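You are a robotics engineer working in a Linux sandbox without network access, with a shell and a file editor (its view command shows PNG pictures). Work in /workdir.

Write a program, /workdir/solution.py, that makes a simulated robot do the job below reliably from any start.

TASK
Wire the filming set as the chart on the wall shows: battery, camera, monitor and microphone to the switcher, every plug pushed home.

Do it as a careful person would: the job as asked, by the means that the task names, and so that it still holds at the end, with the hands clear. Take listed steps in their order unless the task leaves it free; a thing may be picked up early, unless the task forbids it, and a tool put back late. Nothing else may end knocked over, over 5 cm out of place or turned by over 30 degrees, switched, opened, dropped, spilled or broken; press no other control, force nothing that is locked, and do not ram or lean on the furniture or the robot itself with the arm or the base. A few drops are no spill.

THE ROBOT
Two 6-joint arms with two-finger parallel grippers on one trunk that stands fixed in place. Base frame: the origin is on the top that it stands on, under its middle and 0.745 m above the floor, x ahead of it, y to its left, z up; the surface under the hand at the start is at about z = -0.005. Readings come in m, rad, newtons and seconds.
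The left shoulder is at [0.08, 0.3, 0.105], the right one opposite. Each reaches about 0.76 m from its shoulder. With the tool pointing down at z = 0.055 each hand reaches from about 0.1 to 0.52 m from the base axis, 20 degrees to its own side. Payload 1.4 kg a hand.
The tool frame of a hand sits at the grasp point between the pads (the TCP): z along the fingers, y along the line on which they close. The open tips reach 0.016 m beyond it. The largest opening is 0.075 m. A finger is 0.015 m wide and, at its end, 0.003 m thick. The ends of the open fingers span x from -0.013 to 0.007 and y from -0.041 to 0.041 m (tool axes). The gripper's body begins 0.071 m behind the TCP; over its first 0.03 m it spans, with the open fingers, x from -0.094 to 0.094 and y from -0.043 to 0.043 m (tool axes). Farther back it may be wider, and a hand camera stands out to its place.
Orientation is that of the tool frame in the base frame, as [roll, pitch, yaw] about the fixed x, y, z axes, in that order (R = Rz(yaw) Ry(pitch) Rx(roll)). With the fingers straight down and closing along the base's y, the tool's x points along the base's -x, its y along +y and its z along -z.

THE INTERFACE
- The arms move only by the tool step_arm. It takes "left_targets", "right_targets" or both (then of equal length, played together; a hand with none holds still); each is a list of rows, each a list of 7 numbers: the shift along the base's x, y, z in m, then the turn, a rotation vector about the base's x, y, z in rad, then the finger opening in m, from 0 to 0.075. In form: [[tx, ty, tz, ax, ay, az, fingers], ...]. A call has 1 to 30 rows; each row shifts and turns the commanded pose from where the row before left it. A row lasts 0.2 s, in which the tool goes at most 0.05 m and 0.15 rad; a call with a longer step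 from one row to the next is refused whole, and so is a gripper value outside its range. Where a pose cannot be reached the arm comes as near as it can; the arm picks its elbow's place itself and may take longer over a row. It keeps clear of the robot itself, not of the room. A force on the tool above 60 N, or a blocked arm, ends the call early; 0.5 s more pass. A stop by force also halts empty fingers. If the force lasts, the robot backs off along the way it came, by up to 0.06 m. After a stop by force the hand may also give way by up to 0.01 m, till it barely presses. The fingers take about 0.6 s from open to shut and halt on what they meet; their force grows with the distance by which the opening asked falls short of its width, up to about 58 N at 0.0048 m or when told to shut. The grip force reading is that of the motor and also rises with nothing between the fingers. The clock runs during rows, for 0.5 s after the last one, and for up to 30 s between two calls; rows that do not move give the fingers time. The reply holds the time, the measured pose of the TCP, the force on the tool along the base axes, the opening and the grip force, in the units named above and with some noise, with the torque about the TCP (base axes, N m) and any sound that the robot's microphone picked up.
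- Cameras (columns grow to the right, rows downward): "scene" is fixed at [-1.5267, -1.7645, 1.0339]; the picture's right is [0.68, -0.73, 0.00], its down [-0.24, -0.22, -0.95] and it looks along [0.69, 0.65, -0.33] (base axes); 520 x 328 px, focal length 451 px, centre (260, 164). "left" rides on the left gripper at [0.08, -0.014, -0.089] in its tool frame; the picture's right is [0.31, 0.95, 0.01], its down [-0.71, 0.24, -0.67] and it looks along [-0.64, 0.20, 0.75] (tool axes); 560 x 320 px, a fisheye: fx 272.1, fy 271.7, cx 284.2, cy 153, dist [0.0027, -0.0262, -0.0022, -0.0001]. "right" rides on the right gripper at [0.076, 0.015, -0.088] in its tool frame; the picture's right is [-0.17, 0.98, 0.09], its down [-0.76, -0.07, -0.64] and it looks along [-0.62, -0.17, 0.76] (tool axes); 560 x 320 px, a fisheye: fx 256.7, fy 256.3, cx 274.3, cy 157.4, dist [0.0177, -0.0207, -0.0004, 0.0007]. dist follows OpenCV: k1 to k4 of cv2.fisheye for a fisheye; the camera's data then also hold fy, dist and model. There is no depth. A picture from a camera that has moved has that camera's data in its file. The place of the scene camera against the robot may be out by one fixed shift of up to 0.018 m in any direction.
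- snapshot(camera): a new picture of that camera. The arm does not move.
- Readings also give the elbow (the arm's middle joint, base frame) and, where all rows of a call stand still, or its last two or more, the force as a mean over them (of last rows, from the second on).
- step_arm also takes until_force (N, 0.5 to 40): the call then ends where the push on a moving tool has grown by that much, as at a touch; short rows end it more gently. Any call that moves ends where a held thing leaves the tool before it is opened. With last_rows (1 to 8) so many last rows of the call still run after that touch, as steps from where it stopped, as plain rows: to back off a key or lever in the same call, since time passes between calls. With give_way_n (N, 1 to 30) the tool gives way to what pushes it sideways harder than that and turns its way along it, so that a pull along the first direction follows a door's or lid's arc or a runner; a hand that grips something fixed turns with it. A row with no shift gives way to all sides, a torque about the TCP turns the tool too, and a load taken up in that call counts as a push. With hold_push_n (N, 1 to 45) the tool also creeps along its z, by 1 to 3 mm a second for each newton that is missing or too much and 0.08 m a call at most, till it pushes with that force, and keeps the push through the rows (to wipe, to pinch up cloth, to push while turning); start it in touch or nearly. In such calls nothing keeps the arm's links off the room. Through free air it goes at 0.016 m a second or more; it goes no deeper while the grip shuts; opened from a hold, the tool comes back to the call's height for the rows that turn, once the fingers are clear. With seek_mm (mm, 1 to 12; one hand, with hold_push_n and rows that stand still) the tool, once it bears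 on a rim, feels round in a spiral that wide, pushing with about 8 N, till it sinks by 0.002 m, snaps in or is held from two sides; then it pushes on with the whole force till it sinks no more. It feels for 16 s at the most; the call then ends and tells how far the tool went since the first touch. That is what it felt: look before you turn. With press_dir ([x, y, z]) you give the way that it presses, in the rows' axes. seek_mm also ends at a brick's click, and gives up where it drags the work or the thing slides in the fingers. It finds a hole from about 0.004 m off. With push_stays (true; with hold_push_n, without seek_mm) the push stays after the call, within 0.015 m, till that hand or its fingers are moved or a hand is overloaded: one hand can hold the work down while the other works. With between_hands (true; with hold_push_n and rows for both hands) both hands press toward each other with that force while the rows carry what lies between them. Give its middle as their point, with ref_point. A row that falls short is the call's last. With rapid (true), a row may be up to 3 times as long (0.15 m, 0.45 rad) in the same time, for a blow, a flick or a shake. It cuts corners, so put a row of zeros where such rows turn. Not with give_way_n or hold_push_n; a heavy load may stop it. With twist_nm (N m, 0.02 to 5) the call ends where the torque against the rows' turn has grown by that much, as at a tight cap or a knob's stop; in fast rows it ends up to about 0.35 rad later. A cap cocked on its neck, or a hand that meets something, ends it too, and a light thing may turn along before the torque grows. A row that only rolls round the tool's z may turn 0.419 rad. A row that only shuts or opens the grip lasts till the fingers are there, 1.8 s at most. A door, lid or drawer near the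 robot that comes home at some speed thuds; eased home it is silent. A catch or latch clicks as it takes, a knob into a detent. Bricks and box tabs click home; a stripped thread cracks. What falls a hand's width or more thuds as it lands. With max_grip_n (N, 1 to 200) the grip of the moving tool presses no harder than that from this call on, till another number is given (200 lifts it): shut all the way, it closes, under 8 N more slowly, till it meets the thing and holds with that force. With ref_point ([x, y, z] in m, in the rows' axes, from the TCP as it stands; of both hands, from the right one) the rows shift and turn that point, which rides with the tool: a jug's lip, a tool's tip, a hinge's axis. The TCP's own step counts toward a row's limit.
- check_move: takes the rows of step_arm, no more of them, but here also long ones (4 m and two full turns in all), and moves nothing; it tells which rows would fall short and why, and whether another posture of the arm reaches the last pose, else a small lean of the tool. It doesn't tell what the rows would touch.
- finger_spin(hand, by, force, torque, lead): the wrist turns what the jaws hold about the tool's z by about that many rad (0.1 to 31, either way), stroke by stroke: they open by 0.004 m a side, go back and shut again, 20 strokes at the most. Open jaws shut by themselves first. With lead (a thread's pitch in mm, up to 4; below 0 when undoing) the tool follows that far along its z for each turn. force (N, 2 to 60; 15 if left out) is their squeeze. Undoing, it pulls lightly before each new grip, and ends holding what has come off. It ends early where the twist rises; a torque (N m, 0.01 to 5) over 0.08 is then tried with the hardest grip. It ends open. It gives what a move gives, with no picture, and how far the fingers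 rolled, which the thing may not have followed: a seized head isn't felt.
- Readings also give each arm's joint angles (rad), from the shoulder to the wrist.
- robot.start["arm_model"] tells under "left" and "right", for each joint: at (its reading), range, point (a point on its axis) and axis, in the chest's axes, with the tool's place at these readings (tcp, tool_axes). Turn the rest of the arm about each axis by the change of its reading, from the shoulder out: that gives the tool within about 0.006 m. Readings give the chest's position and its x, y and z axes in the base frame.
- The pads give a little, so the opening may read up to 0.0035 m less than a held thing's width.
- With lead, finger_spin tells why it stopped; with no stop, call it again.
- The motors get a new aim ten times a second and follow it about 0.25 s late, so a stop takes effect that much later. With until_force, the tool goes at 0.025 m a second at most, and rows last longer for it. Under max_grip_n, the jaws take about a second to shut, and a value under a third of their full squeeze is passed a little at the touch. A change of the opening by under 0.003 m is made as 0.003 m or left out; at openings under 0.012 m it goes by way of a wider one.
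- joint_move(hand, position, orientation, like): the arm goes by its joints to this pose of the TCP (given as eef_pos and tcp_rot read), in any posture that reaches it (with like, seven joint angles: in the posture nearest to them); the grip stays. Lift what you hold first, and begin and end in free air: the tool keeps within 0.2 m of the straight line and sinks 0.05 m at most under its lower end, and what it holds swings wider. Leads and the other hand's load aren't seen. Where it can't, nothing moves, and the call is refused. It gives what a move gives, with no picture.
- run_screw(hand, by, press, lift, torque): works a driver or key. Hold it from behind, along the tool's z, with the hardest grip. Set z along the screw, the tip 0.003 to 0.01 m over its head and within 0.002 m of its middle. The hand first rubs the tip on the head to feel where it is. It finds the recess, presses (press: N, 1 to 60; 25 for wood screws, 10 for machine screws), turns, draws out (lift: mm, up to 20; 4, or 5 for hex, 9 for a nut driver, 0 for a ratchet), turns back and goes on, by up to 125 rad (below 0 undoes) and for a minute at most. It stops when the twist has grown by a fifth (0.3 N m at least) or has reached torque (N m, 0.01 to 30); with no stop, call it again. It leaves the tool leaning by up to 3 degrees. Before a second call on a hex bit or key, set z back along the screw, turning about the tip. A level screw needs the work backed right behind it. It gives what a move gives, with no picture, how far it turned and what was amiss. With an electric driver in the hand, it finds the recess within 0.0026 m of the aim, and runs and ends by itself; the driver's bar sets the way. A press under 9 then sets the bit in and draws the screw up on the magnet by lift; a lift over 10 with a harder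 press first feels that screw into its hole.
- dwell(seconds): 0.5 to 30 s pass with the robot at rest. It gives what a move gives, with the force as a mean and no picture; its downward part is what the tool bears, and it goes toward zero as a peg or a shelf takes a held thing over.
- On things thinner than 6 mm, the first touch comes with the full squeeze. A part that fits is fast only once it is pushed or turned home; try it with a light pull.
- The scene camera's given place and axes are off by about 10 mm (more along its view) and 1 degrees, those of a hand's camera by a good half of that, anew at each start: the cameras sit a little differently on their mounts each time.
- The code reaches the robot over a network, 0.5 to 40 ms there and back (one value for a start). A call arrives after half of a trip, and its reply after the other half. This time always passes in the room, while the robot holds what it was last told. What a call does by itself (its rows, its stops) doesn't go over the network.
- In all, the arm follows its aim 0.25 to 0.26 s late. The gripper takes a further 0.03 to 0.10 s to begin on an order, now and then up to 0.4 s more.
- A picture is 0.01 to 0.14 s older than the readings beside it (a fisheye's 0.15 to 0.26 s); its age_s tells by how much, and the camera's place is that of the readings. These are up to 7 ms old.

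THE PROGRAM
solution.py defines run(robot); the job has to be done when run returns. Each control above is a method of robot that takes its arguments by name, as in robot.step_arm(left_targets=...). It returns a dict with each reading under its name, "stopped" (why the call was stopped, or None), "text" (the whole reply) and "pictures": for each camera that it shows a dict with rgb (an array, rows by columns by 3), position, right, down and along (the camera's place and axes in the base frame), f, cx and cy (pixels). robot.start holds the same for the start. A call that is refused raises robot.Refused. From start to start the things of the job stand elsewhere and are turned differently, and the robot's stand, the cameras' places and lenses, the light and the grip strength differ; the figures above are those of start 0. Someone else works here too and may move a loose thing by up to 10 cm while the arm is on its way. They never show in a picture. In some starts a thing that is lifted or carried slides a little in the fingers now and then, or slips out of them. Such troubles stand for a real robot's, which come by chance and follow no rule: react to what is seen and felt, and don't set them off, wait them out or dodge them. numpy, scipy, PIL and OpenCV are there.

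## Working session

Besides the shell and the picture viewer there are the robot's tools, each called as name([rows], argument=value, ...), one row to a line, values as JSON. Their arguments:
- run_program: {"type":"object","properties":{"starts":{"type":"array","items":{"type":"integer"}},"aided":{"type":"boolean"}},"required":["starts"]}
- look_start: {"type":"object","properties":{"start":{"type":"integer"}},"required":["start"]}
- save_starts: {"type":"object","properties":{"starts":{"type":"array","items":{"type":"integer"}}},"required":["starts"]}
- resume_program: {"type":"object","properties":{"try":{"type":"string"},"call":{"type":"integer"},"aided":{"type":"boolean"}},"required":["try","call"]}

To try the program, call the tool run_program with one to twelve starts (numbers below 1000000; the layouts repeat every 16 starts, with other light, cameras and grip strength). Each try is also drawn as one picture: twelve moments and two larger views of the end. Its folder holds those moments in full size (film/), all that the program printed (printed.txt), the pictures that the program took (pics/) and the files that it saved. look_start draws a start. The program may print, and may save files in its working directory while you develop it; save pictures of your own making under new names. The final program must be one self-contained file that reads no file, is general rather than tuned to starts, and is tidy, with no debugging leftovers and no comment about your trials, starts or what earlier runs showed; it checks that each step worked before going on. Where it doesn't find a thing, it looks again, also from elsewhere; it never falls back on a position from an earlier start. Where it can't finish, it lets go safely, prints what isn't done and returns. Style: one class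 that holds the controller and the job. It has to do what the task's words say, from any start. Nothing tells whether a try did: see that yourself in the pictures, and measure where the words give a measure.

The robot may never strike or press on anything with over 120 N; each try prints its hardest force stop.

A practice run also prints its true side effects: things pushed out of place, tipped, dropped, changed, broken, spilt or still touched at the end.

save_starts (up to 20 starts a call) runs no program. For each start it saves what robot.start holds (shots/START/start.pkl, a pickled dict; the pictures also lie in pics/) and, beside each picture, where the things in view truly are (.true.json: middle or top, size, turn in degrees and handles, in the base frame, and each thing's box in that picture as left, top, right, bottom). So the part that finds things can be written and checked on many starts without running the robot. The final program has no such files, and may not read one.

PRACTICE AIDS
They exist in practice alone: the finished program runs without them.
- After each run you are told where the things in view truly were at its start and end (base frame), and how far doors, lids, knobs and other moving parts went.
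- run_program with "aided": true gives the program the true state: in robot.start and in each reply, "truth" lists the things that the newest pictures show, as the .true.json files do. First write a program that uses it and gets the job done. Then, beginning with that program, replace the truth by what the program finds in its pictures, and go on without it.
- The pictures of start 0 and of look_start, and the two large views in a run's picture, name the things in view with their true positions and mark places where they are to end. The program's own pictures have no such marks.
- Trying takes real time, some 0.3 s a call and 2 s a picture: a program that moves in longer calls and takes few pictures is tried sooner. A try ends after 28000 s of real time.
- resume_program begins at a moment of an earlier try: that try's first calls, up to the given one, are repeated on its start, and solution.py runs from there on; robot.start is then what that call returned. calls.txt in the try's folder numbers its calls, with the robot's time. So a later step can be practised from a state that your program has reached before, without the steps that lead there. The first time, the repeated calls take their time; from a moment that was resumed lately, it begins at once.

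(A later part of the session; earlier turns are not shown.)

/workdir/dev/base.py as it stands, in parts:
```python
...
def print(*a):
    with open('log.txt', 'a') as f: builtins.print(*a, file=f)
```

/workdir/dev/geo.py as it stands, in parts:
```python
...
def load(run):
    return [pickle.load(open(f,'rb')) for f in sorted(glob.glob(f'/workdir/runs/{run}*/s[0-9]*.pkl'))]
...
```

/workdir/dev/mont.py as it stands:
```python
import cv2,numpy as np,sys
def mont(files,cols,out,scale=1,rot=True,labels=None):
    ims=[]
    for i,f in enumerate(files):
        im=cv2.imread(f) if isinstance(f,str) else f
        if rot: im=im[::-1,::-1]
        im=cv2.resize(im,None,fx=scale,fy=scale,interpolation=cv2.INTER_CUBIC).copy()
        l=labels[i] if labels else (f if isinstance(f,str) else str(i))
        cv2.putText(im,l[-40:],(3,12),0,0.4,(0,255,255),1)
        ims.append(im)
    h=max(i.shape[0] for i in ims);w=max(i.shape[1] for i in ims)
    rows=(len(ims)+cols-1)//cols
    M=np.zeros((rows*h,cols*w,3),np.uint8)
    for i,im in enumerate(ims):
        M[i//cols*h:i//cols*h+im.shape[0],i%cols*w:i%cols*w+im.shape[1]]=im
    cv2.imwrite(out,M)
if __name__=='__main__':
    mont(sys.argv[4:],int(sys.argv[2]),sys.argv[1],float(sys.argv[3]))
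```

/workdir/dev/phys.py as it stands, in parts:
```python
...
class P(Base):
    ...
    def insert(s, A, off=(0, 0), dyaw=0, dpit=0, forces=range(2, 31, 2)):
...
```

```bash
cd /workdir; ls; ls dev runs shots; cat dev/base.py
```

```text
dev
pics
runs
shots
solution.py
start0
view
dev:
base.py
e1.py
e2.py
e3.py
e4.py
e5.py
e6.py
e7.py
e8.py
e9.py
faces.py
geo.py
m_003.pkl
m_004_start12.pkl
m_004_start6.pkl
mont.py
phys.py
show.py
t1.py
t2.py

runs:
002_start8
003_start8
004_start12
004_start6
005_start6
006_start6
007_start6
008_start6
009_start6
010_start6
011_start6
012_start6

shots:
0
1
10
11
12
13
14
15
2
3
4
5
6
7
8
9
import time, pickle, os
import numpy as np, cv2
from scipy.spatial.transform import Rotation as Rot

def tool_rot(yaw, tilt, roll=0.0):
    """yaw: heading of -x tool; tilt: fingers lean forward."""
    return Rot.from_euler('z', yaw).as_matrix() @ Rot.from_euler('x', roll).as_matrix() @ Rot.from_euler('y', -tilt).as_matrix() @ np.diag([-1., 1, -1])

class Base:
    def __init__(s, robot):
        s.r = robot; s.o = robot.start; s.n = 0; s.log = []
        s.cmd = {h: [s.pos(h), s.rot(h)] for h in ('left', 'right')}
        s.grip = {h: min(0.075, s.o[h + '_opening']) for h in ('left', 'right')}
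        s.truth = s.o.get('truth')
    def pos(s, h): return np.array(s.o[h + '_eef_pos'])
    def rot(s, h): return Rot.from_euler('xyz', s.o[h + '_tcp_rot']).as_matrix()
    def merge(s, o):
        new = o.get('truth') or []; names = {t['name'] for t in new}
        s.truth = [t for t in (s.truth or []) if t['name'] not in names] + new
    def call(s, **k):
        t = time.time()
        s.o = s.r.step_arm(**k)
        s.merge(s.o)
        if s.o['stopped']: print('STOP', s.o['stopped'])
        s.dt = time.time() - t
        return s.o
    def go(s, h, p=None, R=None, g=None, step=0.03, still=0, **k):
        p0, R0 = s.cmd[h] if (p is None and R is None) else (s.pos(h), s.rot(h))
        if R is None: R = s.cmd[h][1]
        if p is None: p = s.cmd[h][0]
        if margin(h, p, R) < 0: print('UNREACH', h, p, ik(h, p, R))
        p = p0 if p is None else np.array(p, float); R = R0 if R is None else R
        if g is not None: s.grip[h] = g
        w = Rot.from_matrix(R @ R0.T).as_rotvec()
        n = max(1, int(np.ceil(max(np.linalg.norm(p - p0) / step, np.linalg.norm(w) / 0.12))))
        rows = [[*((p - p0) / n), *(w / n), s.grip[h]]] * n + [[0] * 6 + [s.grip[h]]] * still
        for i in range(0, len(rows), 30):
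            s.call(**{h + '_targets': [list(map(float, r)) for r in rows[i:i + 30]]}, **k)
        s.cmd[h] = [p, R]
        return s.o
    def snap(s, h, tag=''):
        t = time.time()
        o = s.r.snapshot(camera=h)
        pic = dict(o['pictures'][h]); pic['rgb'] = np.array(pic['rgb'])
        s.merge(o)
        rec = dict(tag=tag, hand=h, pic=pic, truth=o.get('truth'), o={k: v for k, v in s.o.items() if k not in ('pictures', 'truth')}, so={k: v for k, v in o.items() if k not in ('pictures', 'truth')})
        pickle.dump(rec, open(f's{s.n:03d}.pkl', 'wb'))
        s.n += 1
        return pic
    def things(s, name): return [t for t in s.truth if t['name'] == name]
    def face(s, name):
        t = s.things(name)[0]; a = np.radians(t['yaw'] + 90); f = np.array([np.cos(a), np.sin(a), 0])
        c = np.array(t['centre']) - f * t['size'][1] / 2; c[2] = t['foot_top_z'][0]
        return c, a, f, np.array([-f[1], f[0], 0])
    def say(s, h, tag=''):
        e = Rot.from_matrix(s.rot(h) @ s.cmd[h][1].T).as_rotvec()
        print(tag, 't', s.o['t'], 'pos', s.pos(h) * 1e3, 'err mm', np.round((s.pos(h) - s.cmd[h][0]) * 1e3, 1), 'deg', np.round(np.degrees(e), 1), 'F', s.o[h + '_wrist_force'], 'open', s.o[h + '_opening'], s.o[h + '_grasp_force'], 'wall %.2f' % s.dt)

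LIM = np.array([[-2.583, 2.583], [-1.536, 2.059], [0.035, 3.054], [-1.536, 1.536], [-1.536, 1.536], [-2.059, 2.059]])
def ik(h, p, R):
    b = np.array([0.06, 0.3 if h == 'left' else -0.3, 0.105])
    W = np.asarray(p) - R @ np.array([0.0442, 0, 0.1662]) - b
    q1 = np.arctan2(W[1], W[0]); e = np.array([np.cos(q1), np.sin(q1), 0]); n = np.array([-e[1], e[0], 0])
    z = R[:, 2]; q5 = np.arcsin(np.clip(z @ n, -1, 1)); ph = np.arctan2(z @ e, z[2]) % (2 * np.pi)
    r = W @ e - 0.02 - 0.0741 * np.sin(ph); hz = W[2] - 0.0741 * np.cos(ph)
    a, c = 0.264, 0.2522; d = np.hypot(r, hz)
    cs = (d * d - a * a - c * c) / (2 * a * c)
    if abs(cs) > 1: return None
    el = np.arccos(cs); q2 = np.arctan2(r, hz) - np.arctan2(c * np.sin(el), a + c * np.cos(el)); q3 = el + 0.2402
    q4 = ph - q2 - q3
    a5 = np.cross(n, e * np.sin(ph) + np.array([0, 0, np.cos(ph)]))
    q6 = np.arctan2(np.cross(a5, R[:, 0]) @ z, a5 @ R[:, 0])
    return np.array([q1, q2, q3, q4, q5, q6])
def margin(h, p, R):
    q = ik(h, p, R)
    return -1 if q is None else min((q - LIM[:, 0]).min(), (LIM[:, 1] - q).min())
def fk(h, q):
    rot = lambda v: cv2.Rodrigues(np.array(v, float))[0]
    p = np.array([0.06, 0.3 if h == 'left' else -0.3, 0.105]); R = np.eye(3); P = []; A = []
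    for ax, link, a in zip(([0,0,1],[0,1,0],[0,1,0],[0,1,0],[-1,0,0],[0,0,1]), ([0.02,0,0],[0,0,0.264],[-0.06,0,0.245],[0,0,0.0741],[0,0,0],[0.0442,0,0.1662]), q):
        P.append(p); A.append(R @ ax); R = R @ rot(np.array(ax) * a); p = p + R @ link
    return p, R, np.array(P), np.array(A)
import builtins
def print(*a):
    with open('log.txt', 'a') as f: builtins.print(*a, file=f)
```

```bash
cd /workdir; cat dev/phys.py; cat dev/geo.py
```

```text
d = np.radians; Z = np.array([0, 0, 1.]); np.set_printoptions(precision=1, suppress=True, linewidth=200)
G = np.array([-0.001, 0, 0.011])
def hv(a): return np.array([np.cos(a), np.sin(a), 0])
class P(Base):
    def plug(s, col, near):
        t = min(s.things(col + ' plug'), key=lambda t: np.linalg.norm(np.array(t['centre']) - near))
        a = d(t['yaw'] + 90); pit = d(t['tilt'] - 90)
        return np.array(t['centre']), a, pit, t
    def pick(s, h, col, near, tilt=38, back=0.002):
        c, a, _, t = s.plug(col, near); R = tool_rot(a, d(tilt))
        c = c - hv(a) * (t['size'][2] / 2 - 0.026 + back)
        s.go(h, c - R @ G + Z * 0.07, R, g=0.04); s.snap(h, 'pre')
        s.go(h, c - R @ G + Z * 0.015, R); s.snap(h, 'pre2')
        s.go(h, c - R @ G - Z * 0.012, R, step=0.002, until_force=4); s.say(h, 'touch')
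        s.go(h, s.pos(h) + Z * 0.0015, R); s.say(h, 'up'); s.snap(h, 'down')
        s.go(h, g=0, still=2); s.say(h, 'shut'); print(s.plug(col, c)[3])
        s.go(h, s.pos(h) + Z * 0.05, R); s.snap(h, 'held'); s.say(h, 'lift'); print(s.plug(col, s.pos(h))[3])
    def sock(s, dev, u=0):
        c, a, f, l = s.face(dev); k = s.things(dev)[0]['size'][1] / 0.122
        return c + Z * 0.041 * k - l * u * k, a, f, l
    def rel(s, h, col, dev, u=0):
        c, a, pit, t = s.plug(col, s.pos(h)); S, b, f, l = s.sock(dev, u)
        tip = c + (hv(a) * np.cos(pit) + Z * np.sin(pit)) * t['size'][2] / 2
        return np.array([f, l, Z]) @ (tip - S), (a - b + np.pi) % (2 * np.pi) - np.pi, pit
    def align(s, h, col, dev, u=0, off=(-0.01, 0, 0), dyaw=0, dpit=0, n=2):
        for i in range(n):
            S, b, f, l = s.sock(dev, u); e, ya, pit = s.rel(h, col, dev, u); M = np.array([f, l, Z]).T
            dR = Rot.from_rotvec(l * (pit - d(dpit))).as_matrix() @ Rot.from_rotvec(-Z * (ya - d(dyaw))).as_matrix()
            s.go(h, S + M @ off + dR @ (s.pos(h) - S - M @ e), dR @ s.rot(h), step=0.015, still=1)
    def line(s, h, col, dev, u=0, tag=''):
        e, ya, pit = s.rel(h, col, dev, u); S, b, f, l = s.sock(dev, u); M = np.array([f, l, Z])
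        extra = {k: v for k, v in s.o.items() if not k.startswith(('left_', 'right_', 'chest', 'left j', 'right j')) and k not in ('text', 't', 'truth', 'pictures', 'stopped', 'stops so far')}
        print(tag, 'tip', e * 1e3, 'ang', np.degrees([ya, pit]), 'dev', S[:2] * 1e3, 'F', M @ s.o[h + '_wrist_force'], str(extra)[:110] if extra else '')
    def nudge(s, h, v, n=1, still=1, **k):
        g = s.grip[h]
        s.call(**{h + '_targets': [[*map(float, np.array(v) / n), 0, 0, 0, g]] * n + [[0] * 6 + [g]] * still}, **k)
    def sync(s, h): s.cmd[h] = [s.pos(h), s.rot(h)]
    def press(s, h, p, R, F, n=2, still=2):
        q = ik(h, p, R); _, _, Pj, A = fk(h, q)
        tau = np.einsum('ij,ij->i', np.cross(p + R @ G - Pj, F), A)
        pc, Rc, _, _ = fk(h, q + tau / [200, 260, 260, 14, 14, 6])
        p0, R0 = s.cmd[h]; w = Rot.from_matrix(Rc @ R0.T).as_rotvec(); g = s.grip[h]
        n = max(n, int(np.linalg.norm(pc - p0) / 0.02) + 1)
        s.call(**{h + '_targets': [[*map(float, (pc - p0) / n), *map(float, w / n), g]] * n + [[0] * 6 + [g]] * still})
        s.cmd[h] = [pc, Rc]
    def insert(s, A, off=(0, 0), dyaw=0, dpit=0, forces=range(2, 31, 2)):
        h = A[0]; S, a, f, l = s.sock(*A[2:])
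        s.align(*A, off=(-0.03, 0, 0), n=1); s.snap(h, 'far')
        s.align(*A, off=(-0.004, *off), dyaw=dyaw, dpit=dpit, n=3); s.snap(h, 'near'); s.line(*A, tag=str(A))
        s.sync(h); p0, R = s.cmd[h]
        s.press(h, p0 + f * 0.005, R, f * 0.5); s.line(*A)
        F = 2
        for i in range(30):
            x = f @ (s.pos(h) - p0); p = p0 + f * (x + 0.0005)
            s.press(h, p, R, f * F - Z * F * 0.12, still=3); s.line(*A, tag=F)
            if 'heard' in s.o or s.o['stopped'] or F >= 24: break
            if f @ (s.pos(h) - p0) - x < 0.002: F += 2
        s.snap(h, 'in'); s.press(h, s.pos(h), s.rot(h), f * 0); s.line(*A, tag='rel')
        s.grip[h] = 0.03; s.nudge(h, Z * 0); s.line(*A, tag='open')
        s.nudge(h, Z * 0.04 - f * 0.01, 3); s.line(*A, tag='up'); s.snap(h, 'off'); s.sync(h)

    def reorient(s, h, col, near, to, head):
        c, a, _, t = s.plug(col, near); c = c - hv(a) * (t['size'][2] / 2 - 0.026)
        flip = max((0, np.pi), key=lambda x: min(margin(h, c, tool_rot(a + x, d(8))), margin(h, to, tool_rot(head + x, d(8)))))
        R = tool_rot(a + flip, d(8))
        s.go(h, c - R @ G + Z * 0.05, R, g=0.04); s.go(h, c - R @ G + Z * 0.015, R)
        s.go(h, c - R @ G - Z * 0.012, R, step=0.002, until_force=4); z = s.pos(h)[2] + 0.0015
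        s.go(h, s.pos(h) + Z * 0.0015, R); s.go(h, g=0, still=2); s.go(h, s.pos(h) + Z * 0.03, R)
        R = tool_rot(head + flip, d(8)); s.go(h, [to[0], to[1], z + 0.03], R); s.go(h, [to[0], to[1], z + 0.001], R); print(s.plug(col, s.pos(h))[3])
        s.go(h, g=0.04, still=2); s.go(h, s.pos(h) + Z * 0.05, R); s.snap(h); print(s.plug(col, s.pos(h))[3])
import numpy as np, cv2, pickle, glob
from scipy.spatial.transform import Rotation as Rot
from scipy.optimize import least_squares
def rv(v): return cv2.Rodrigues(np.asarray(v,float))[0]
def logR(R): return Rot.from_matrix(R).as_rotvec()
def camR(p):
    M=np.stack([p['right'],p['down'],p['along']],1); u,_,v=np.linalg.svd(M); return u@v
def projc(p,X):
    X=np.asarray(X,float); r=np.hypot(X[...,0],X[...,1])+1e-12; th=np.arctan2(r,X[...,2])
    if 'dist' not in p: return np.stack([p['cx']+p['f']*X[...,0]/X[...,2],p['cy']+p['f']*X[...,1]/X[...,2]],-1)
    k=p['dist'];t2=th*th
    d=th*(1+t2*(k[0]+t2*(k[1]+t2*(k[2]+t2*k[3]))))/r
    return np.stack([p['cx']+p['f']*X[...,0]*d,p['cy']+p['fy']*X[...,1]*d],-1)
def proj(p,X,R=None,t=None):
    R=camR(p) if R is None else R; t=p['position'] if t is None else t
    return projc(p,(np.asarray(X)-t)@R)
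def rayc(p,uv):
    uv=np.asarray(uv,float); x=(uv[...,0]-p['cx'])/p['f']; y=(uv[...,1]-p['cy'])/p['fy']; d=np.hypot(x,y)+1e-12; th=d.copy(); k=p['dist']
    for _ in range(12):
        t2=th*th; th=d/(1+t2*(k[0]+t2*(k[1]+t2*(k[2]+t2*k[3]))))
    return np.stack([x/d*np.sin(th),y/d*np.sin(th),np.cos(th)],-1)
def load(run):
    return [pickle.load(open(f,'rb')) for f in sorted(glob.glob(f'/workdir/runs/{run}*/s[0-9]*.pkl'))]
def corners(t):
    R=Rot.from_euler('z',t['yaw'],degrees=True).as_matrix()@Rot.from_euler('x',-t['tilt'],degrees=True).as_matrix()
    c=np.array([[a,b,d] for a in(-.5,.5) for b in(-.5,.5) for d in(-.5,.5)])*t['size']
    return c@R.T+t['centre']
def truecam(rec):
    p=rec['pic'];R0=camR(p);t0=p['position']
    T=[t for t in rec['truth'] if 'box' in t and 'size' in t and t['box'][0]>5 and t['box'][2]<555 and t['box'][1]>-60 and t['box'][3]<380]
    if len(T)<3: return None
    def f(x):
        o=[]
        for t in T:
            u=proj(p,corners(t),rv(x[:3])@R0,t0+x[3:]); o+=list(np.r_[u.min(0),u.max(0)]-t['box'])
        return np.r_[o,x[3:]/0.03]
    r=least_squares(f,np.zeros(6),loss='soft_l1',x_scale=[.01]*3+[.002]*3)
    return rv(r.x[:3])@R0,t0+r.x[3:],r.x,np.sqrt(np.mean(r.fun**2)),len(T)
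def alltruth(L):
    T={}
    for r in L:
        for t in r['truth'] or []: T.setdefault(t['name'],t)
    return T
def face(t):
    a=np.radians(t['yaw']+90); f=np.array([np.cos(a),np.sin(a),0]); c=np.array(t['centre'])-f*t['size'][1]/2; c[2]=t['foot_top_z'][0]
    return c,a,f,np.array([-f[1],f[0],0])
def rectify(p,R,t,c,l,us,vs):
    U,V=np.meshgrid(us,vs); X=c-U[...,None]*l+V[...,None]*[0,0,1.]
    uv=proj(p,X,R,t).astype(np.float32)
    return cv2.remap(p['rgb'],uv[...,0],uv[...,1],cv2.INTER_CUBIC)
```

```bash
cd /workdir; cat dev/faces.py; cat dev/t2.py; cat dev/show.py
```

```text
from geo import *
ADV = dict(zip('ABCDEHIMNOPRSTUVWY12 ', (722,722,722,722,667,722,278,833,722,778,667,722,667,611,722,667,944,667,556,556,278)))
# u to the right, v up from the socket row (mm)
FACES = {
 'switcher': dict(w=254, sockets=[(-105,'dc','12 V',12),(-63,'video','IN 1',12),(-21,'video','IN 2',12),(21,'video','OUT',11.5),(63,'jack','MIC',12),(105,'jack','PHONES',8.4)], name=('SWITCHER',11.8)),
 'battery': dict(w=80, sockets=[(0,'dc','12 V',12)], name=('BATTERY',12)),
 'camera': dict(w=94, sockets=[(0,'video','VIDEO',11)], name=('CAMERA',11.6)),
 'monitor': dict(w=100, sockets=[(0,'video','VIDEO',11)], name=('MONITOR',11.6)),
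 'microphone': dict(w=80, sockets=[(0,'jack','SOUND',9.6)], name=('MICROPHONE',9.7)),
}
RES=8
def glyph(ch,w,h,th):
    big=np.zeros((400,400),np.uint8); cv2.putText(big,ch,(40,340),cv2.FONT_HERSHEY_SIMPLEX,10,255,1)
    ys,xs=np.nonzero(big); out=np.zeros((h,w),np.uint8)
    X=(xs-xs.min())/max(np.ptp(xs),1)*(w-th)+th/2 if ch!='I' else np.full(len(xs),w/2); Y=(ys-ys.min())/np.ptp(ys)*(h-th)+th/2
    out[Y.astype(int),X.astype(int)]=255
    return cv2.dilate(out,cv2.getStructuringElement(cv2.MORPH_ELLIPSE,(th|1,th|1)))
def draw(name):
    F=FACES[name]; W=F['w']+40; im=np.zeros((100*RES,W*RES),np.float32); marks=[]
    P=lambda u,v:(int(round((u+W/2)*RES)),int(round((50-v)*RES)))
    def text(s,u,v,em,val,tag):
        x=u-sum(ADV[c] for c in s)*em/2000; h=0.7*em; spans=[]
        for c in s:
            a=ADV[c]*em/1000
            if c!=' ':
                b=em*(0.01 if c in 'AVWYT' else 0.055)
                x0,y0=P(x+b,v+h/2); x1,y1=P(x+a-b,v-h/2)
                im[y0:y1,x0:x1]=glyph(c,x1-x0,y1-y0,int(0.135*em*RES))/255*val; spans.append((x,x+a))
            x+=a
        for g in np.array_split(np.array(spans),max(1,len(spans)//2)):
            marks.append(((g[0,0]+g[-1,1])/2,v,(g[-1,1]-g[0,0])/2+0.5,h/2+2,tag))
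    for u,kind,lab,em in F['sockets']:
        hw=12 if kind=='video' else 8
        (x0,y0),(x1,y1)=P(u-hw,8),P(u+hw,-8); im[y0:y1,x0:x1]=0.8
        if kind=='video': (x0,y0),(x1,y1)=P(u-7.3,2.8),P(u+7.3,-2.8); im[y0:y1,x0:x1]=0
        else: cv2.circle(im,P(u,0),int((3 if kind=='dc' else 3.5)*RES),0,-1)
        marks.append((u,0,hw+2.5,10.5,'bezel'))
        text(lab,u,15.8,em,1,lab)
    text(F['name'][0],0,-25.3,F['name'][1],0.55,F['name'][0])
    return im,marks
TEX={n:draw(n) for n in FACES}
def facepts(dev,u,v,d=0):
    c,a,k=dev; u=np.asarray(u,float)[...,None];v=np.asarray(v,float)[...,None];d=np.asarray(d,float)[...,None]
    return c+k*1e-3*(u*np.array([np.sin(a),-np.cos(a),0])+v*np.array([0,0,1.])-d*np.array([np.cos(a),np.sin(a),0]))
def grey(p):
    if 'g' not in p: p['g']=cv2.GaussianBlur(p['rgb'].astype(np.float32),(0,0),0.5).min(2)
    return p['g']
def rect(p,R,t,name,dev,step,rot=0,sc=1,off=(0,0),pad=0):
    W=FACES[name]['w']+40
    U,V=np.meshgrid(np.arange(-W/2-pad+step/2,W/2+pad,step),np.arange(50+pad-step/2,-50-pad,-step))
    U,V=sc*(U*np.cos(rot)-V*np.sin(rot))+off[0],sc*(U*np.sin(rot)+V*np.cos(rot))+off[1]
    uv=proj(p,facepts(dev,U,V),R,t).astype(np.float32)
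    return cv2.remap(grey(p),uv[...,0],uv[...,1],cv2.INTER_CUBIC),uv
def tmpl(name,uv,step):
    cy,cx=uv.shape[0]//2,uv.shape[1]//2
    su=np.linalg.norm(uv[cy,cx+1]-uv[cy,cx]);sv=np.linalg.norm(uv[cy+1,cx]-uv[cy,cx])
    T=cv2.resize(TEX[name][0],None,fx=1/(RES*step),fy=1/(RES*step),interpolation=cv2.INTER_AREA)
    return cv2.GaussianBlur(T,(0,0),sigmaX=min(6,1.0/su),sigmaY=min(6,1.0/sv)),min(su,sv)/step
def patches(p,name,I,uv,step,win,thr=0.75):
    T,dens=tmpl(name,uv,step); W=FACES[name]['w']+40; out=[]; w=int(win/step)
    for i,(u,v,hw,hh,tag) in enumerate(TEX[name][1]):
        x0,x1=int((u-hw+W/2)/step),int((u+hw+W/2)/step)+1;y0,y1=int((50-v-hh)/step),int((50-v+hh)/step)+1
        r=cv2.matchTemplate(I[y0-w:y1+w,x0-w:x1+w],T[y0:y1,x0:x1],cv2.TM_CCOEFF_NORMED)
        y,x=np.unravel_index(r.argmax(),r.shape)
        if r[y,x]<thr or min(x,y)==0 or max(x,y)==2*w: continue
        dx=(r[y,x+1]-r[y,x-1])/(2*(2*r[y,x]-r[y,x+1]-r[y,x-1])+1e-9);dy=(r[y+1,x]-r[y-1,x])/(2*(2*r[y,x]-r[y+1,x]-r[y-1,x])+1e-9)
        X=(u+W/2)/step-.5+x+dx-w;Y=(50-v)/step-.5+y+dy-w
        px=[cv2.getRectSubPix(np.ascontiguousarray(uv[...,j]),(1,1),(float(X),float(Y)))[0,0] for j in(0,1)]
        out.append((i,u,v,px[0],px[1],r[y,x],dens))
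    return np.array(out).reshape(-1,7)
def hp(I,s): return I-cv2.GaussianBlur(I,(0,0),s)
def coarse(p,R,t,name,dev):
    best=(-1,)
    for rot in np.radians([-6,-3,0,3,6]):
        for sc in (0.92,1,1.08):
            I,uv=rect(p,R,t,name,dev,1,rot,sc,pad=24); T,_=tmpl(name,uv,1)
            H=hp(I,4); H=H/np.sqrt(cv2.GaussianBlur(H*H,(0,0),8)+9)
            r=cv2.matchTemplate(H,hp(T,4)[26:-16,22:-22],cv2.TM_CCOEFF_NORMED)
            y,x=np.unravel_index(r.argmax(),r.shape); du,dv=x-46,-(y-50)
            if r[y,x]>best[0]: best=(r[y,x],rot,sc,(sc*(du*np.cos(rot)-dv*np.sin(rot)),sc*(du*np.sin(rot)+dv*np.cos(rot))))
    return best
def solve(p,R0,t0,X,px):
    f=lambda x:np.r_[(proj(p,X,rv(x[:3])@R0,t0+x[3:])-px).ravel()/0.3,x[:3]/0.05,x[3:]/0.02]
    r=least_squares(f,np.zeros(6),loss='soft_l1',x_scale=0.01); return rv(r.x[:3])@R0,t0+r.x[3:]
def measure(p,name,dev):
    R0,t0=camR(p),p['position']; c,a,k=dev; d=c-t0
    if d@[np.cos(a),np.sin(a),0]/np.linalg.norm(d)<0.4 or np.linalg.norm(d)>0.45: return
    u=proj(p,c)
    if not(-30<u[0]<590 and 0<u[1]<320): return
    b=coarse(p,R0,t0,name,dev)
    if b[0]<0.3: return
    I,uv=rect(p,R0,t0,name,dev,0.5,*b[1:]); m=patches(p,name,I,uv,0.5,4,0.7)
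    for it in range(3):
        if len(m)<3: return
        R,t=solve(p,R0,t0,facepts(dev,m[:,1],m[:,2]),m[:,3:5])
        I,uv=rect(p,R,t,name,dev,0.5); m=patches(p,name,I,uv,0.5,2.5)
    if len(m)<3: return
    return m,R,t,b[0]
def truedev(T,n):
    k=T['switcher']['size'][0]/0.254; c,a,f,l=face(T[n]); return (c+[0,0,0.039*k],a,k)
import sys,time; sys.path.insert(0,'dev')
from faces import *
from base import ik,fk
from scipy.sparse import lil_matrix
np.set_printoptions(precision=2,suppress=True,linewidth=200)
def prep(run):
    out,T=pickle.load(open(f'dev/m_{run}.pkl','rb')); out=[o for o in out if o['m']]
    for o in out:
        h=o['hand']; o['p']=np.array(o['o'][h+'_eef_pos']); o['R']=Rot.from_euler('xyz',o['o'][h+'_tcp_rot']).as_matrix(); o['q']=ik(h,o['p'],o['R'])
        p,R,o['P'],o['A']=fk(h,o['q']); assert np.abs(p-o['p']).max()<5e-4 and np.abs(R-o['R']).max()<1e-3
        o['Rc']=o['R'].T@camR(o['pic']); o['tc']=o['R'].T@(o['pic']['position']-o['p'])
    return out,T
def fit(run,mode,verbose=False):
    out,T=prep(run); names=[n for n in FACES if n in T]; D={n:truedev(T,n) for n in names}
    sig=np.r_[[.05]*6,[.01]*3,[.005]*3,[.03 if 'g' in mode else 1e-6]*4,[.003 if 'b' in mode else 1e-7]*3,[.01 if 'b' in mode else 1e-6]*2]; NA=len(sig)
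    per=6 if 'p' in mode else 0
    def f(x,split=False):
        r=[];e=[]
        dv={n:(D[n][0]+[x[2*NA+3*i],x[2*NA+3*i+1],x[2*NA+15]],D[n][1]+x[2*NA+3*i+2],D[n][2]) for i,n in enumerate(names)}
        for j,o in enumerate(out):
            a=x[:NA] if o['hand']=='left' else x[NA:2*NA]
            dq=a[:6].copy(); com=o['P'][5]+o['R'][:,2]*0.05
            tau=np.einsum('ij,ij->i',np.cross(com-o['P'],[0,0,-1.]),o['A'])
            dq[1:5]+=a[12:16]*tau[1:5]/[.3,.3,.1,.05]
            if per: dq+=x[2*NA+16+6*j:2*NA+22+6*j]
            p,R,_,_=fk(o['hand'],o['q']+dq); B=rv([a[19],a[20],0]); p=o['P'][0]+B@(p-o['P'][0])+a[16:19]; R=B@R
            Rc=R@rv(a[6:9])@o['Rc'];tc=p+R@(o['tc']+a[9:12]); o['err']=np.r_[(p-o['p'])*1e3,np.degrees(logR(R@o['R'].T))]
            e.append(np.concatenate([(proj(o['pic'],facepts(dv[n],m[:,1],m[:,2]),Rc,tc)-m[:,3:5]).ravel() for n,m in o['m'].items()]))
        if split: return e
        return np.r_[np.concatenate(e)/0.4,x[:NA]/sig,x[NA:2*NA]/sig,x[2*NA:2*NA+15]/np.tile([.0005,.0005,.005],5),x[2*NA+15]/.002,x[2*NA+16:]/0.005]
    r=least_squares(f,np.zeros(2*NA+16+per*len(out)),loss='soft_l1',x_scale=0.01,max_nfev=12);x=r.x
    e=f(x,True); print(run,mode,'median abs px %.2f rms %.2f'%(np.median(np.abs(np.concatenate(e))),np.sqrt(np.mean(np.concatenate(e)**2))),'dz',x[2*NA+15]*1e3)
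    for a in (x[:NA],x[NA:2*NA]): print('  dq',np.degrees(a[:6]),'mount',np.degrees(a[6:9]),a[9:12]*1e3,'g',np.degrees(a[12:16]),'b',a[16:19]*1e3,np.degrees(a[19:]))
    if verbose:
        for j,o in enumerate(out): print(o['hand'][0],o['q'],o['err'],'%.2f'%np.sqrt(np.mean(e[j]**2)),np.degrees(x[2*NA+16+6*j:2*NA+22+6*j]))
if __name__=='__main__':
    for m in ('','g','gb'): fit('004_start6',m)
    fit('004_start6','gbp',True)
import sys; sys.path.insert(0,'/workdir/dev')
from geo import *
from mont import mont
L=load(sys.argv[1]); idx=eval(sys.argv[2]); sc=float(sys.argv[3]); cols=int(sys.argv[4]); crop=eval(sys.argv[5]) if len(sys.argv)>5 else (0,320,0,560)
mont([(255*(L[i]['pic']['rgb'][crop[0]:crop[1],crop[2]:crop[3],::-1]/255.)**0.75).astype(np.uint8) for i in idx],cols,'/workdir/view/a.png',sc,labels=[f"{i} {L[i]['hand'][0]} {L[i]['tag']}" for i in idx])
```

View /workdir/start0/pics/000_scene.png

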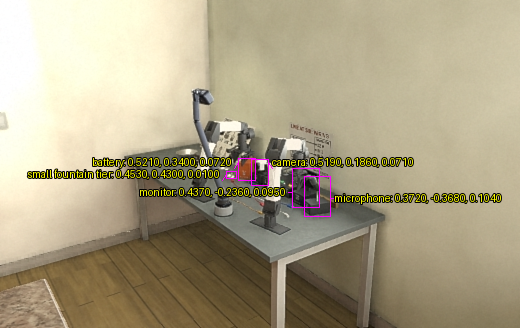

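```bash
cd /workdir; ls runs/012_start6 runs/012_start6/* | head -80; cat dev/mont.py; ls shots/0 shots/0/pics; python3 -c "
import json
for t in json.load(open('shots/0/pics/000_scene.true.json')) if isinstance(json.load(open('shots/0/pics/000_scene.true.json')),list) else json.load(open('shots/0/pics/000_scene.true.json')).items(): print(t)
"
```

```text
runs/012_start6/calls.txt
runs/012_start6/film.png
runs/012_start6/log.txt
runs/012_start6/printed.txt
runs/012_start6/s000.pkl
runs/012_start6/s001.pkl
runs/012_start6/s002.pkl
runs/012_start6/s003.pkl
runs/012_start6/s004.pkl
runs/012_start6/s005.pkl
runs/012_start6/s006.pkl
runs/012_start6/s007.pkl
runs/012_start6/s008.pkl
runs/012_start6/s009.pkl
runs/012_start6/s010.pkl
runs/012_start6/s011.pkl
runs/012_start6/s012.pkl
runs/012_start6/s013.pkl
runs/012_start6/s014.pkl
runs/012_start6/s015.pkl
runs/012_start6/s016.pkl
runs/012_start6/solution.py

runs/012_start6:
calls.txt
film
film.png
log.txt
pics
printed.txt
s000.pkl
s001.pkl
s002.pkl
s003.pkl
s004.pkl
s005.pkl
s006.pkl
s007.pkl
s008.pkl
s009.pkl
s010.pkl
s011.pkl
s012.pkl
s013.pkl
s014.pkl
s015.pkl
s016.pkl
solution.py

runs/012_start6/film:
00_0s.png
01_17s.png
02_29s.png
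03_50s.png
04_65s.png
05_79s.png
06_96s.png
07_110s.png
08_125s.png
09_153s.png
10_170s.png
11_183s.png

runs/012_start6/pics:
000_left.json
000_left.png
000_right.json
000_right.png
000_scene.json
000_scene.png
002_left.json
002_left.png
004_right.json
004_right.png
085_right.json
085_right.png
087_right.json
087_right.png
089_right.json
089_right.png
import cv2,numpy as np,sys
def mont(files,cols,out,scale=1,rot=True,labels=None):
    ims=[]
    for i,f in enumerate(files):
        im=cv2.imread(f) if isinstance(f,str) else f
        if rot: im=im[::-1,::-1]
        im=cv2.resize(im,None,fx=scale,fy=scale,interpolation=cv2.INTER_CUBIC).copy()
        l=labels[i] if labels else (f if isinstance(f,str) else str(i))
        cv2.putText(im,l[-40:],(3,12),0,0.4,(0,255,255),1)
        ims.append(im)
    h=max(i.shape[0] for i in ims);w=max(i.shape[1] for i in ims)
    rows=(len(ims)+cols-1)//cols
    M=np.zeros((rows*h,cols*w,3),np.uint8)
    for i,im in enumerate(ims):
        M[i//cols*h:i//cols*h+im.shape[0],i%cols*w:i%cols*w+im.shape[1]]=im
    cv2.imwrite(out,M)
if __name__=='__main__':
    mont(sys.argv[4:],int(sys.argv[2]),sys.argv[1],float(sys.argv[3]))
shots/0:
pics
start.pkl

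shots/0/pics:
000_left.json
000_left.png
000_left.true.json
000_right.json
000_right.png
000_right.true.json
000_scene.json
000_scene.png
000_scene.true.json
('time_s', 0.0)
('things', [{'name': 'yellow plug', 'centre': [0.241, 0.281, 0.002], 'size': [0.014, 0.014, 0.072], 'yaw': -22.0, 'tilt': 90, 'foot_top_z': [-0.005, 0.009]}, {'name': 'yellow plug', 'centre': [0.133, -0.167, 0.002], 'size': [0.014, 0.014, 0.072], 'yaw': 174.0, 'tilt': 90, 'foot_top_z': [-0.005, 0.009]}, {'name': 'red lead', 'centre': [0.306, 0.125, -0.002], 'corners': [[0.237, -0.06, 0.001], [0.237, -0.06, 0.001], [0.366, 0.313, 0.001], [0.366, 0.313, 0.001]], 'top_z': 0.001}, {'name': 'red plug', 'centre': [0.378, 0.334, 0.001], 'size': [0.02, 0.013, 0.052], 'yaw': -31.0, 'tilt': 90, 'foot_top_z': [-0.005, 0.008]}, {'name': 'red plug', 'centre': [0.228, -0.082, 0.001], 'size': [0.02, 0.013, 0.052], 'yaw': 159.0, 'tilt': 90, 'foot_top_z': [-0.005, 0.008]}, {'name': 'white lead', 'centre': [0.268, -0.071, -0.001], 'corners': [[0.301, 0.123, 0.002], [0.22, -0.262, 0.002], [0.22, -0.262, 0.002], [0.301, 0.123, 0.002]], 'top_z': 0.002}, {'name': 'white plug', 'centre': [0.306, 0.147, 0.002], 'size': [0.014, 0.014, 0.052], 'yaw': -11.0, 'tilt': 90, 'foot_top_z': [-0.006, 0.009]}, {'name': 'white plug', 'centre': [0.211, -0.285, 0.002], 'size': [0.014, 0.014, 0.052], 'yaw': 160.0, 'tilt': 90, 'foot_top_z': [-0.006, 0.009]}, {'name': 'blue lead', 'centre': [0.356, 0.002, -0.002], 'corners': [[0.321, -0.191, 0.001], [0.321, -0.191, 0.001], [0.427, 0.185, 0.001], [0.427, 0.185, 0.001]], 'top_z': 0.001}, {'name': 'blue plug', 'centre': [0.434, 0.207, 0.001], 'size': [0.02, 0.013, 0.052], 'yaw': -16.0, 'tilt': 90, 'foot_top_z': [-0.005, 0.008]}, {'name': 'blue plug', 'centre': [0.321, -0.215, 0.001], 'size': [0.02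, 0.013, 0.052], 'yaw': 179.0, 'tilt': 90, 'foot_top_z': [-0.005, 0.008]}, {'name': 'battery', 'centre': [0.521, 0.34, 0.072], 'size': [0.083, 0.126, 0.154], 'yaw': -63.0, 'tilt': 0, 'foot_top_z': [-0.005, 0.148], 'box': [238, 158, 255, 180]}, {'name': 'monitor', 'centre': [0.437, -0.236, 0.095], 'size': [0.16, 0.126, 0.201], 'yaw': -101.0, 'tilt': 0, 'foot_top_z': [-0.005, 0.196], 'box': [292, 168, 319, 207]}, {'name': 'microphone', 'centre': [0.372, -0.368, 0.104], 'size': [0.083, 0.126, 0.217], 'yaw': -115.0, 'tilt': 0, 'foot_top_z': [-0.005, 0.212], 'box': [304, 176, 330, 216]}, {'name': 'camera', 'centre': [0.519, 0.186, 0.071], 'size': [0.097, 0.126, 0.152], 'yaw': -96.0, 'tilt': 0, 'foot_top_z': [-0.005, 0.147], 'box': [251, 159, 268, 185]}, {'name': 'small fountain tier', 'centre': [0.453, 0.43, 0.01], 'size': [0.076, 0.076, 0.03], 'yaw': -101.0, 'tilt': 0, 'foot_top_z': [-0.005, 0.025], 'box': [226, 171, 236, 178]}])
```

```bash
cd /workdir; cat > dev/lay.py <<'E'
import json,glob,numpy as np,cv2
def things(n):
    T=[]
    for f in sorted(glob.glob(f'/workdir/shots/{n}/pics/*.true.json')):
        for t in json.load(open(f))['things']:
            if not any(u['name']==t['name'] and np.allclose(u['centre'],t['centre'],atol=.003) for u in T): T.append(t)
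    return T
COL=dict(red=(0,0,255),blue=(255,80,0),white=(255,255,255),yellow=(0,230,230))
def draw(T,S=480):
    im=np.full((int(.72*S),int(1.3*S),3),90,np.uint8); P=lambda p:(int((.65-p[1])*S),int((.7-p[0])*S))
    for y in(-.3,.3): cv2.circle(im,P((.06,y)),int(.05*S),(0,0,0),-1)
    for t in T:
        n=t['name']
        if n.endswith('lead'):
            if 'corners' in t: c=t['corners']; e=max(c,key=lambda q:np.linalg.norm(np.subtract(q,c[0]))); cv2.polylines(im,[np.array([P(c[0]),P(t['centre']),P(e)])],False,COL[n.split()[0]],1)
            continue
        if 'size' not in t: continue
        a=np.radians(t['yaw']+90); f=np.array([np.cos(a),np.sin(a)]); l=np.array([-f[1],f[0]]); c=np.array(t['centre'][:2])
        L=t['size'][2] if n.endswith('plug') else t['size'][1]; W=t['size'][0]
        pts=np.array([P(c+f*L/2*i+l*W/2*j) for i,j in((1,1),(1,-1),(-1,-1),(-1,1))])
        if n.endswith('plug'): cv2.fillPoly(im,[pts],COL[n.split()[0]])
        else: cv2.polylines(im,[pts],True,(0,0,0),1); cv2.putText(im,n[:6],(P(c)[0]-18,P(c)[1]),0,.35,(0,255,0),1)
    return im
if __name__=='__main__':
    for k in (0,1):
        ims=[]
        for n in range(8*k,8*k+8):
            im=draw(things(n)); cv2.putText(im,str(n),(5,20),0,.7,(0,255,255),2); ims.append(im)
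        ims.append(ims[0]*0)
        cv2.imwrite(f'/workdir/view/lay{k}.png',np.vstack([np.hstack(ims[i:i+3]) for i in (0,3,6)]))
E
python3 dev/lay.py; python3 -c "
import sys; sys.path.insert(0,'dev')
from lay import *
for n in range(16): print(n,sorted(t['name'] for t in things(n) if not t['name'].endswith(('plug','lead'))), sum(t['name'].endswith('plug') for t in things(n)))
"
```

```text
0 ['battery', 'camera', 'microphone', 'monitor', 'small fountain tier'] 8
1 ['battery', 'camera', 'fountain crown', 'monitor'] 8
2 ['battery', 'camera', 'microphone', 'monitor'] 8
3 ['battery', 'camera', 'microphone', 'monitor'] 8
4 ['battery', 'camera', 'microphone', 'monitor', 'small fountain tier'] 7
5 ['camera', 'microphone', 'monitor', 'switcher'] 8
6 ['battery', 'camera', 'microphone', 'monitor'] 8
7 ['battery', 'camera', 'microphone', 'monitor', 'small fountain tier'] 7
8 ['battery', 'camera', 'microphone', 'monitor'] 8
9 ['battery', 'microphone', 'monitor', 'small fountain tier'] 8
10 ['battery', 'camera', 'microphone', 'monitor'] 8
11 ['battery', 'camera', 'fountain crown', 'microphone', 'monitor'] 7
12 ['battery', 'camera', 'microphone', 'monitor'] 8
13 ['battery', 'camera', 'microphone', 'monitor'] 8
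14 ['battery', 'camera', 'microphone', 'monitor', 'small fountain tier'] 7
15 ['battery', 'camera', 'microphone', 'monitor', 'small fountain tier'] 7
```

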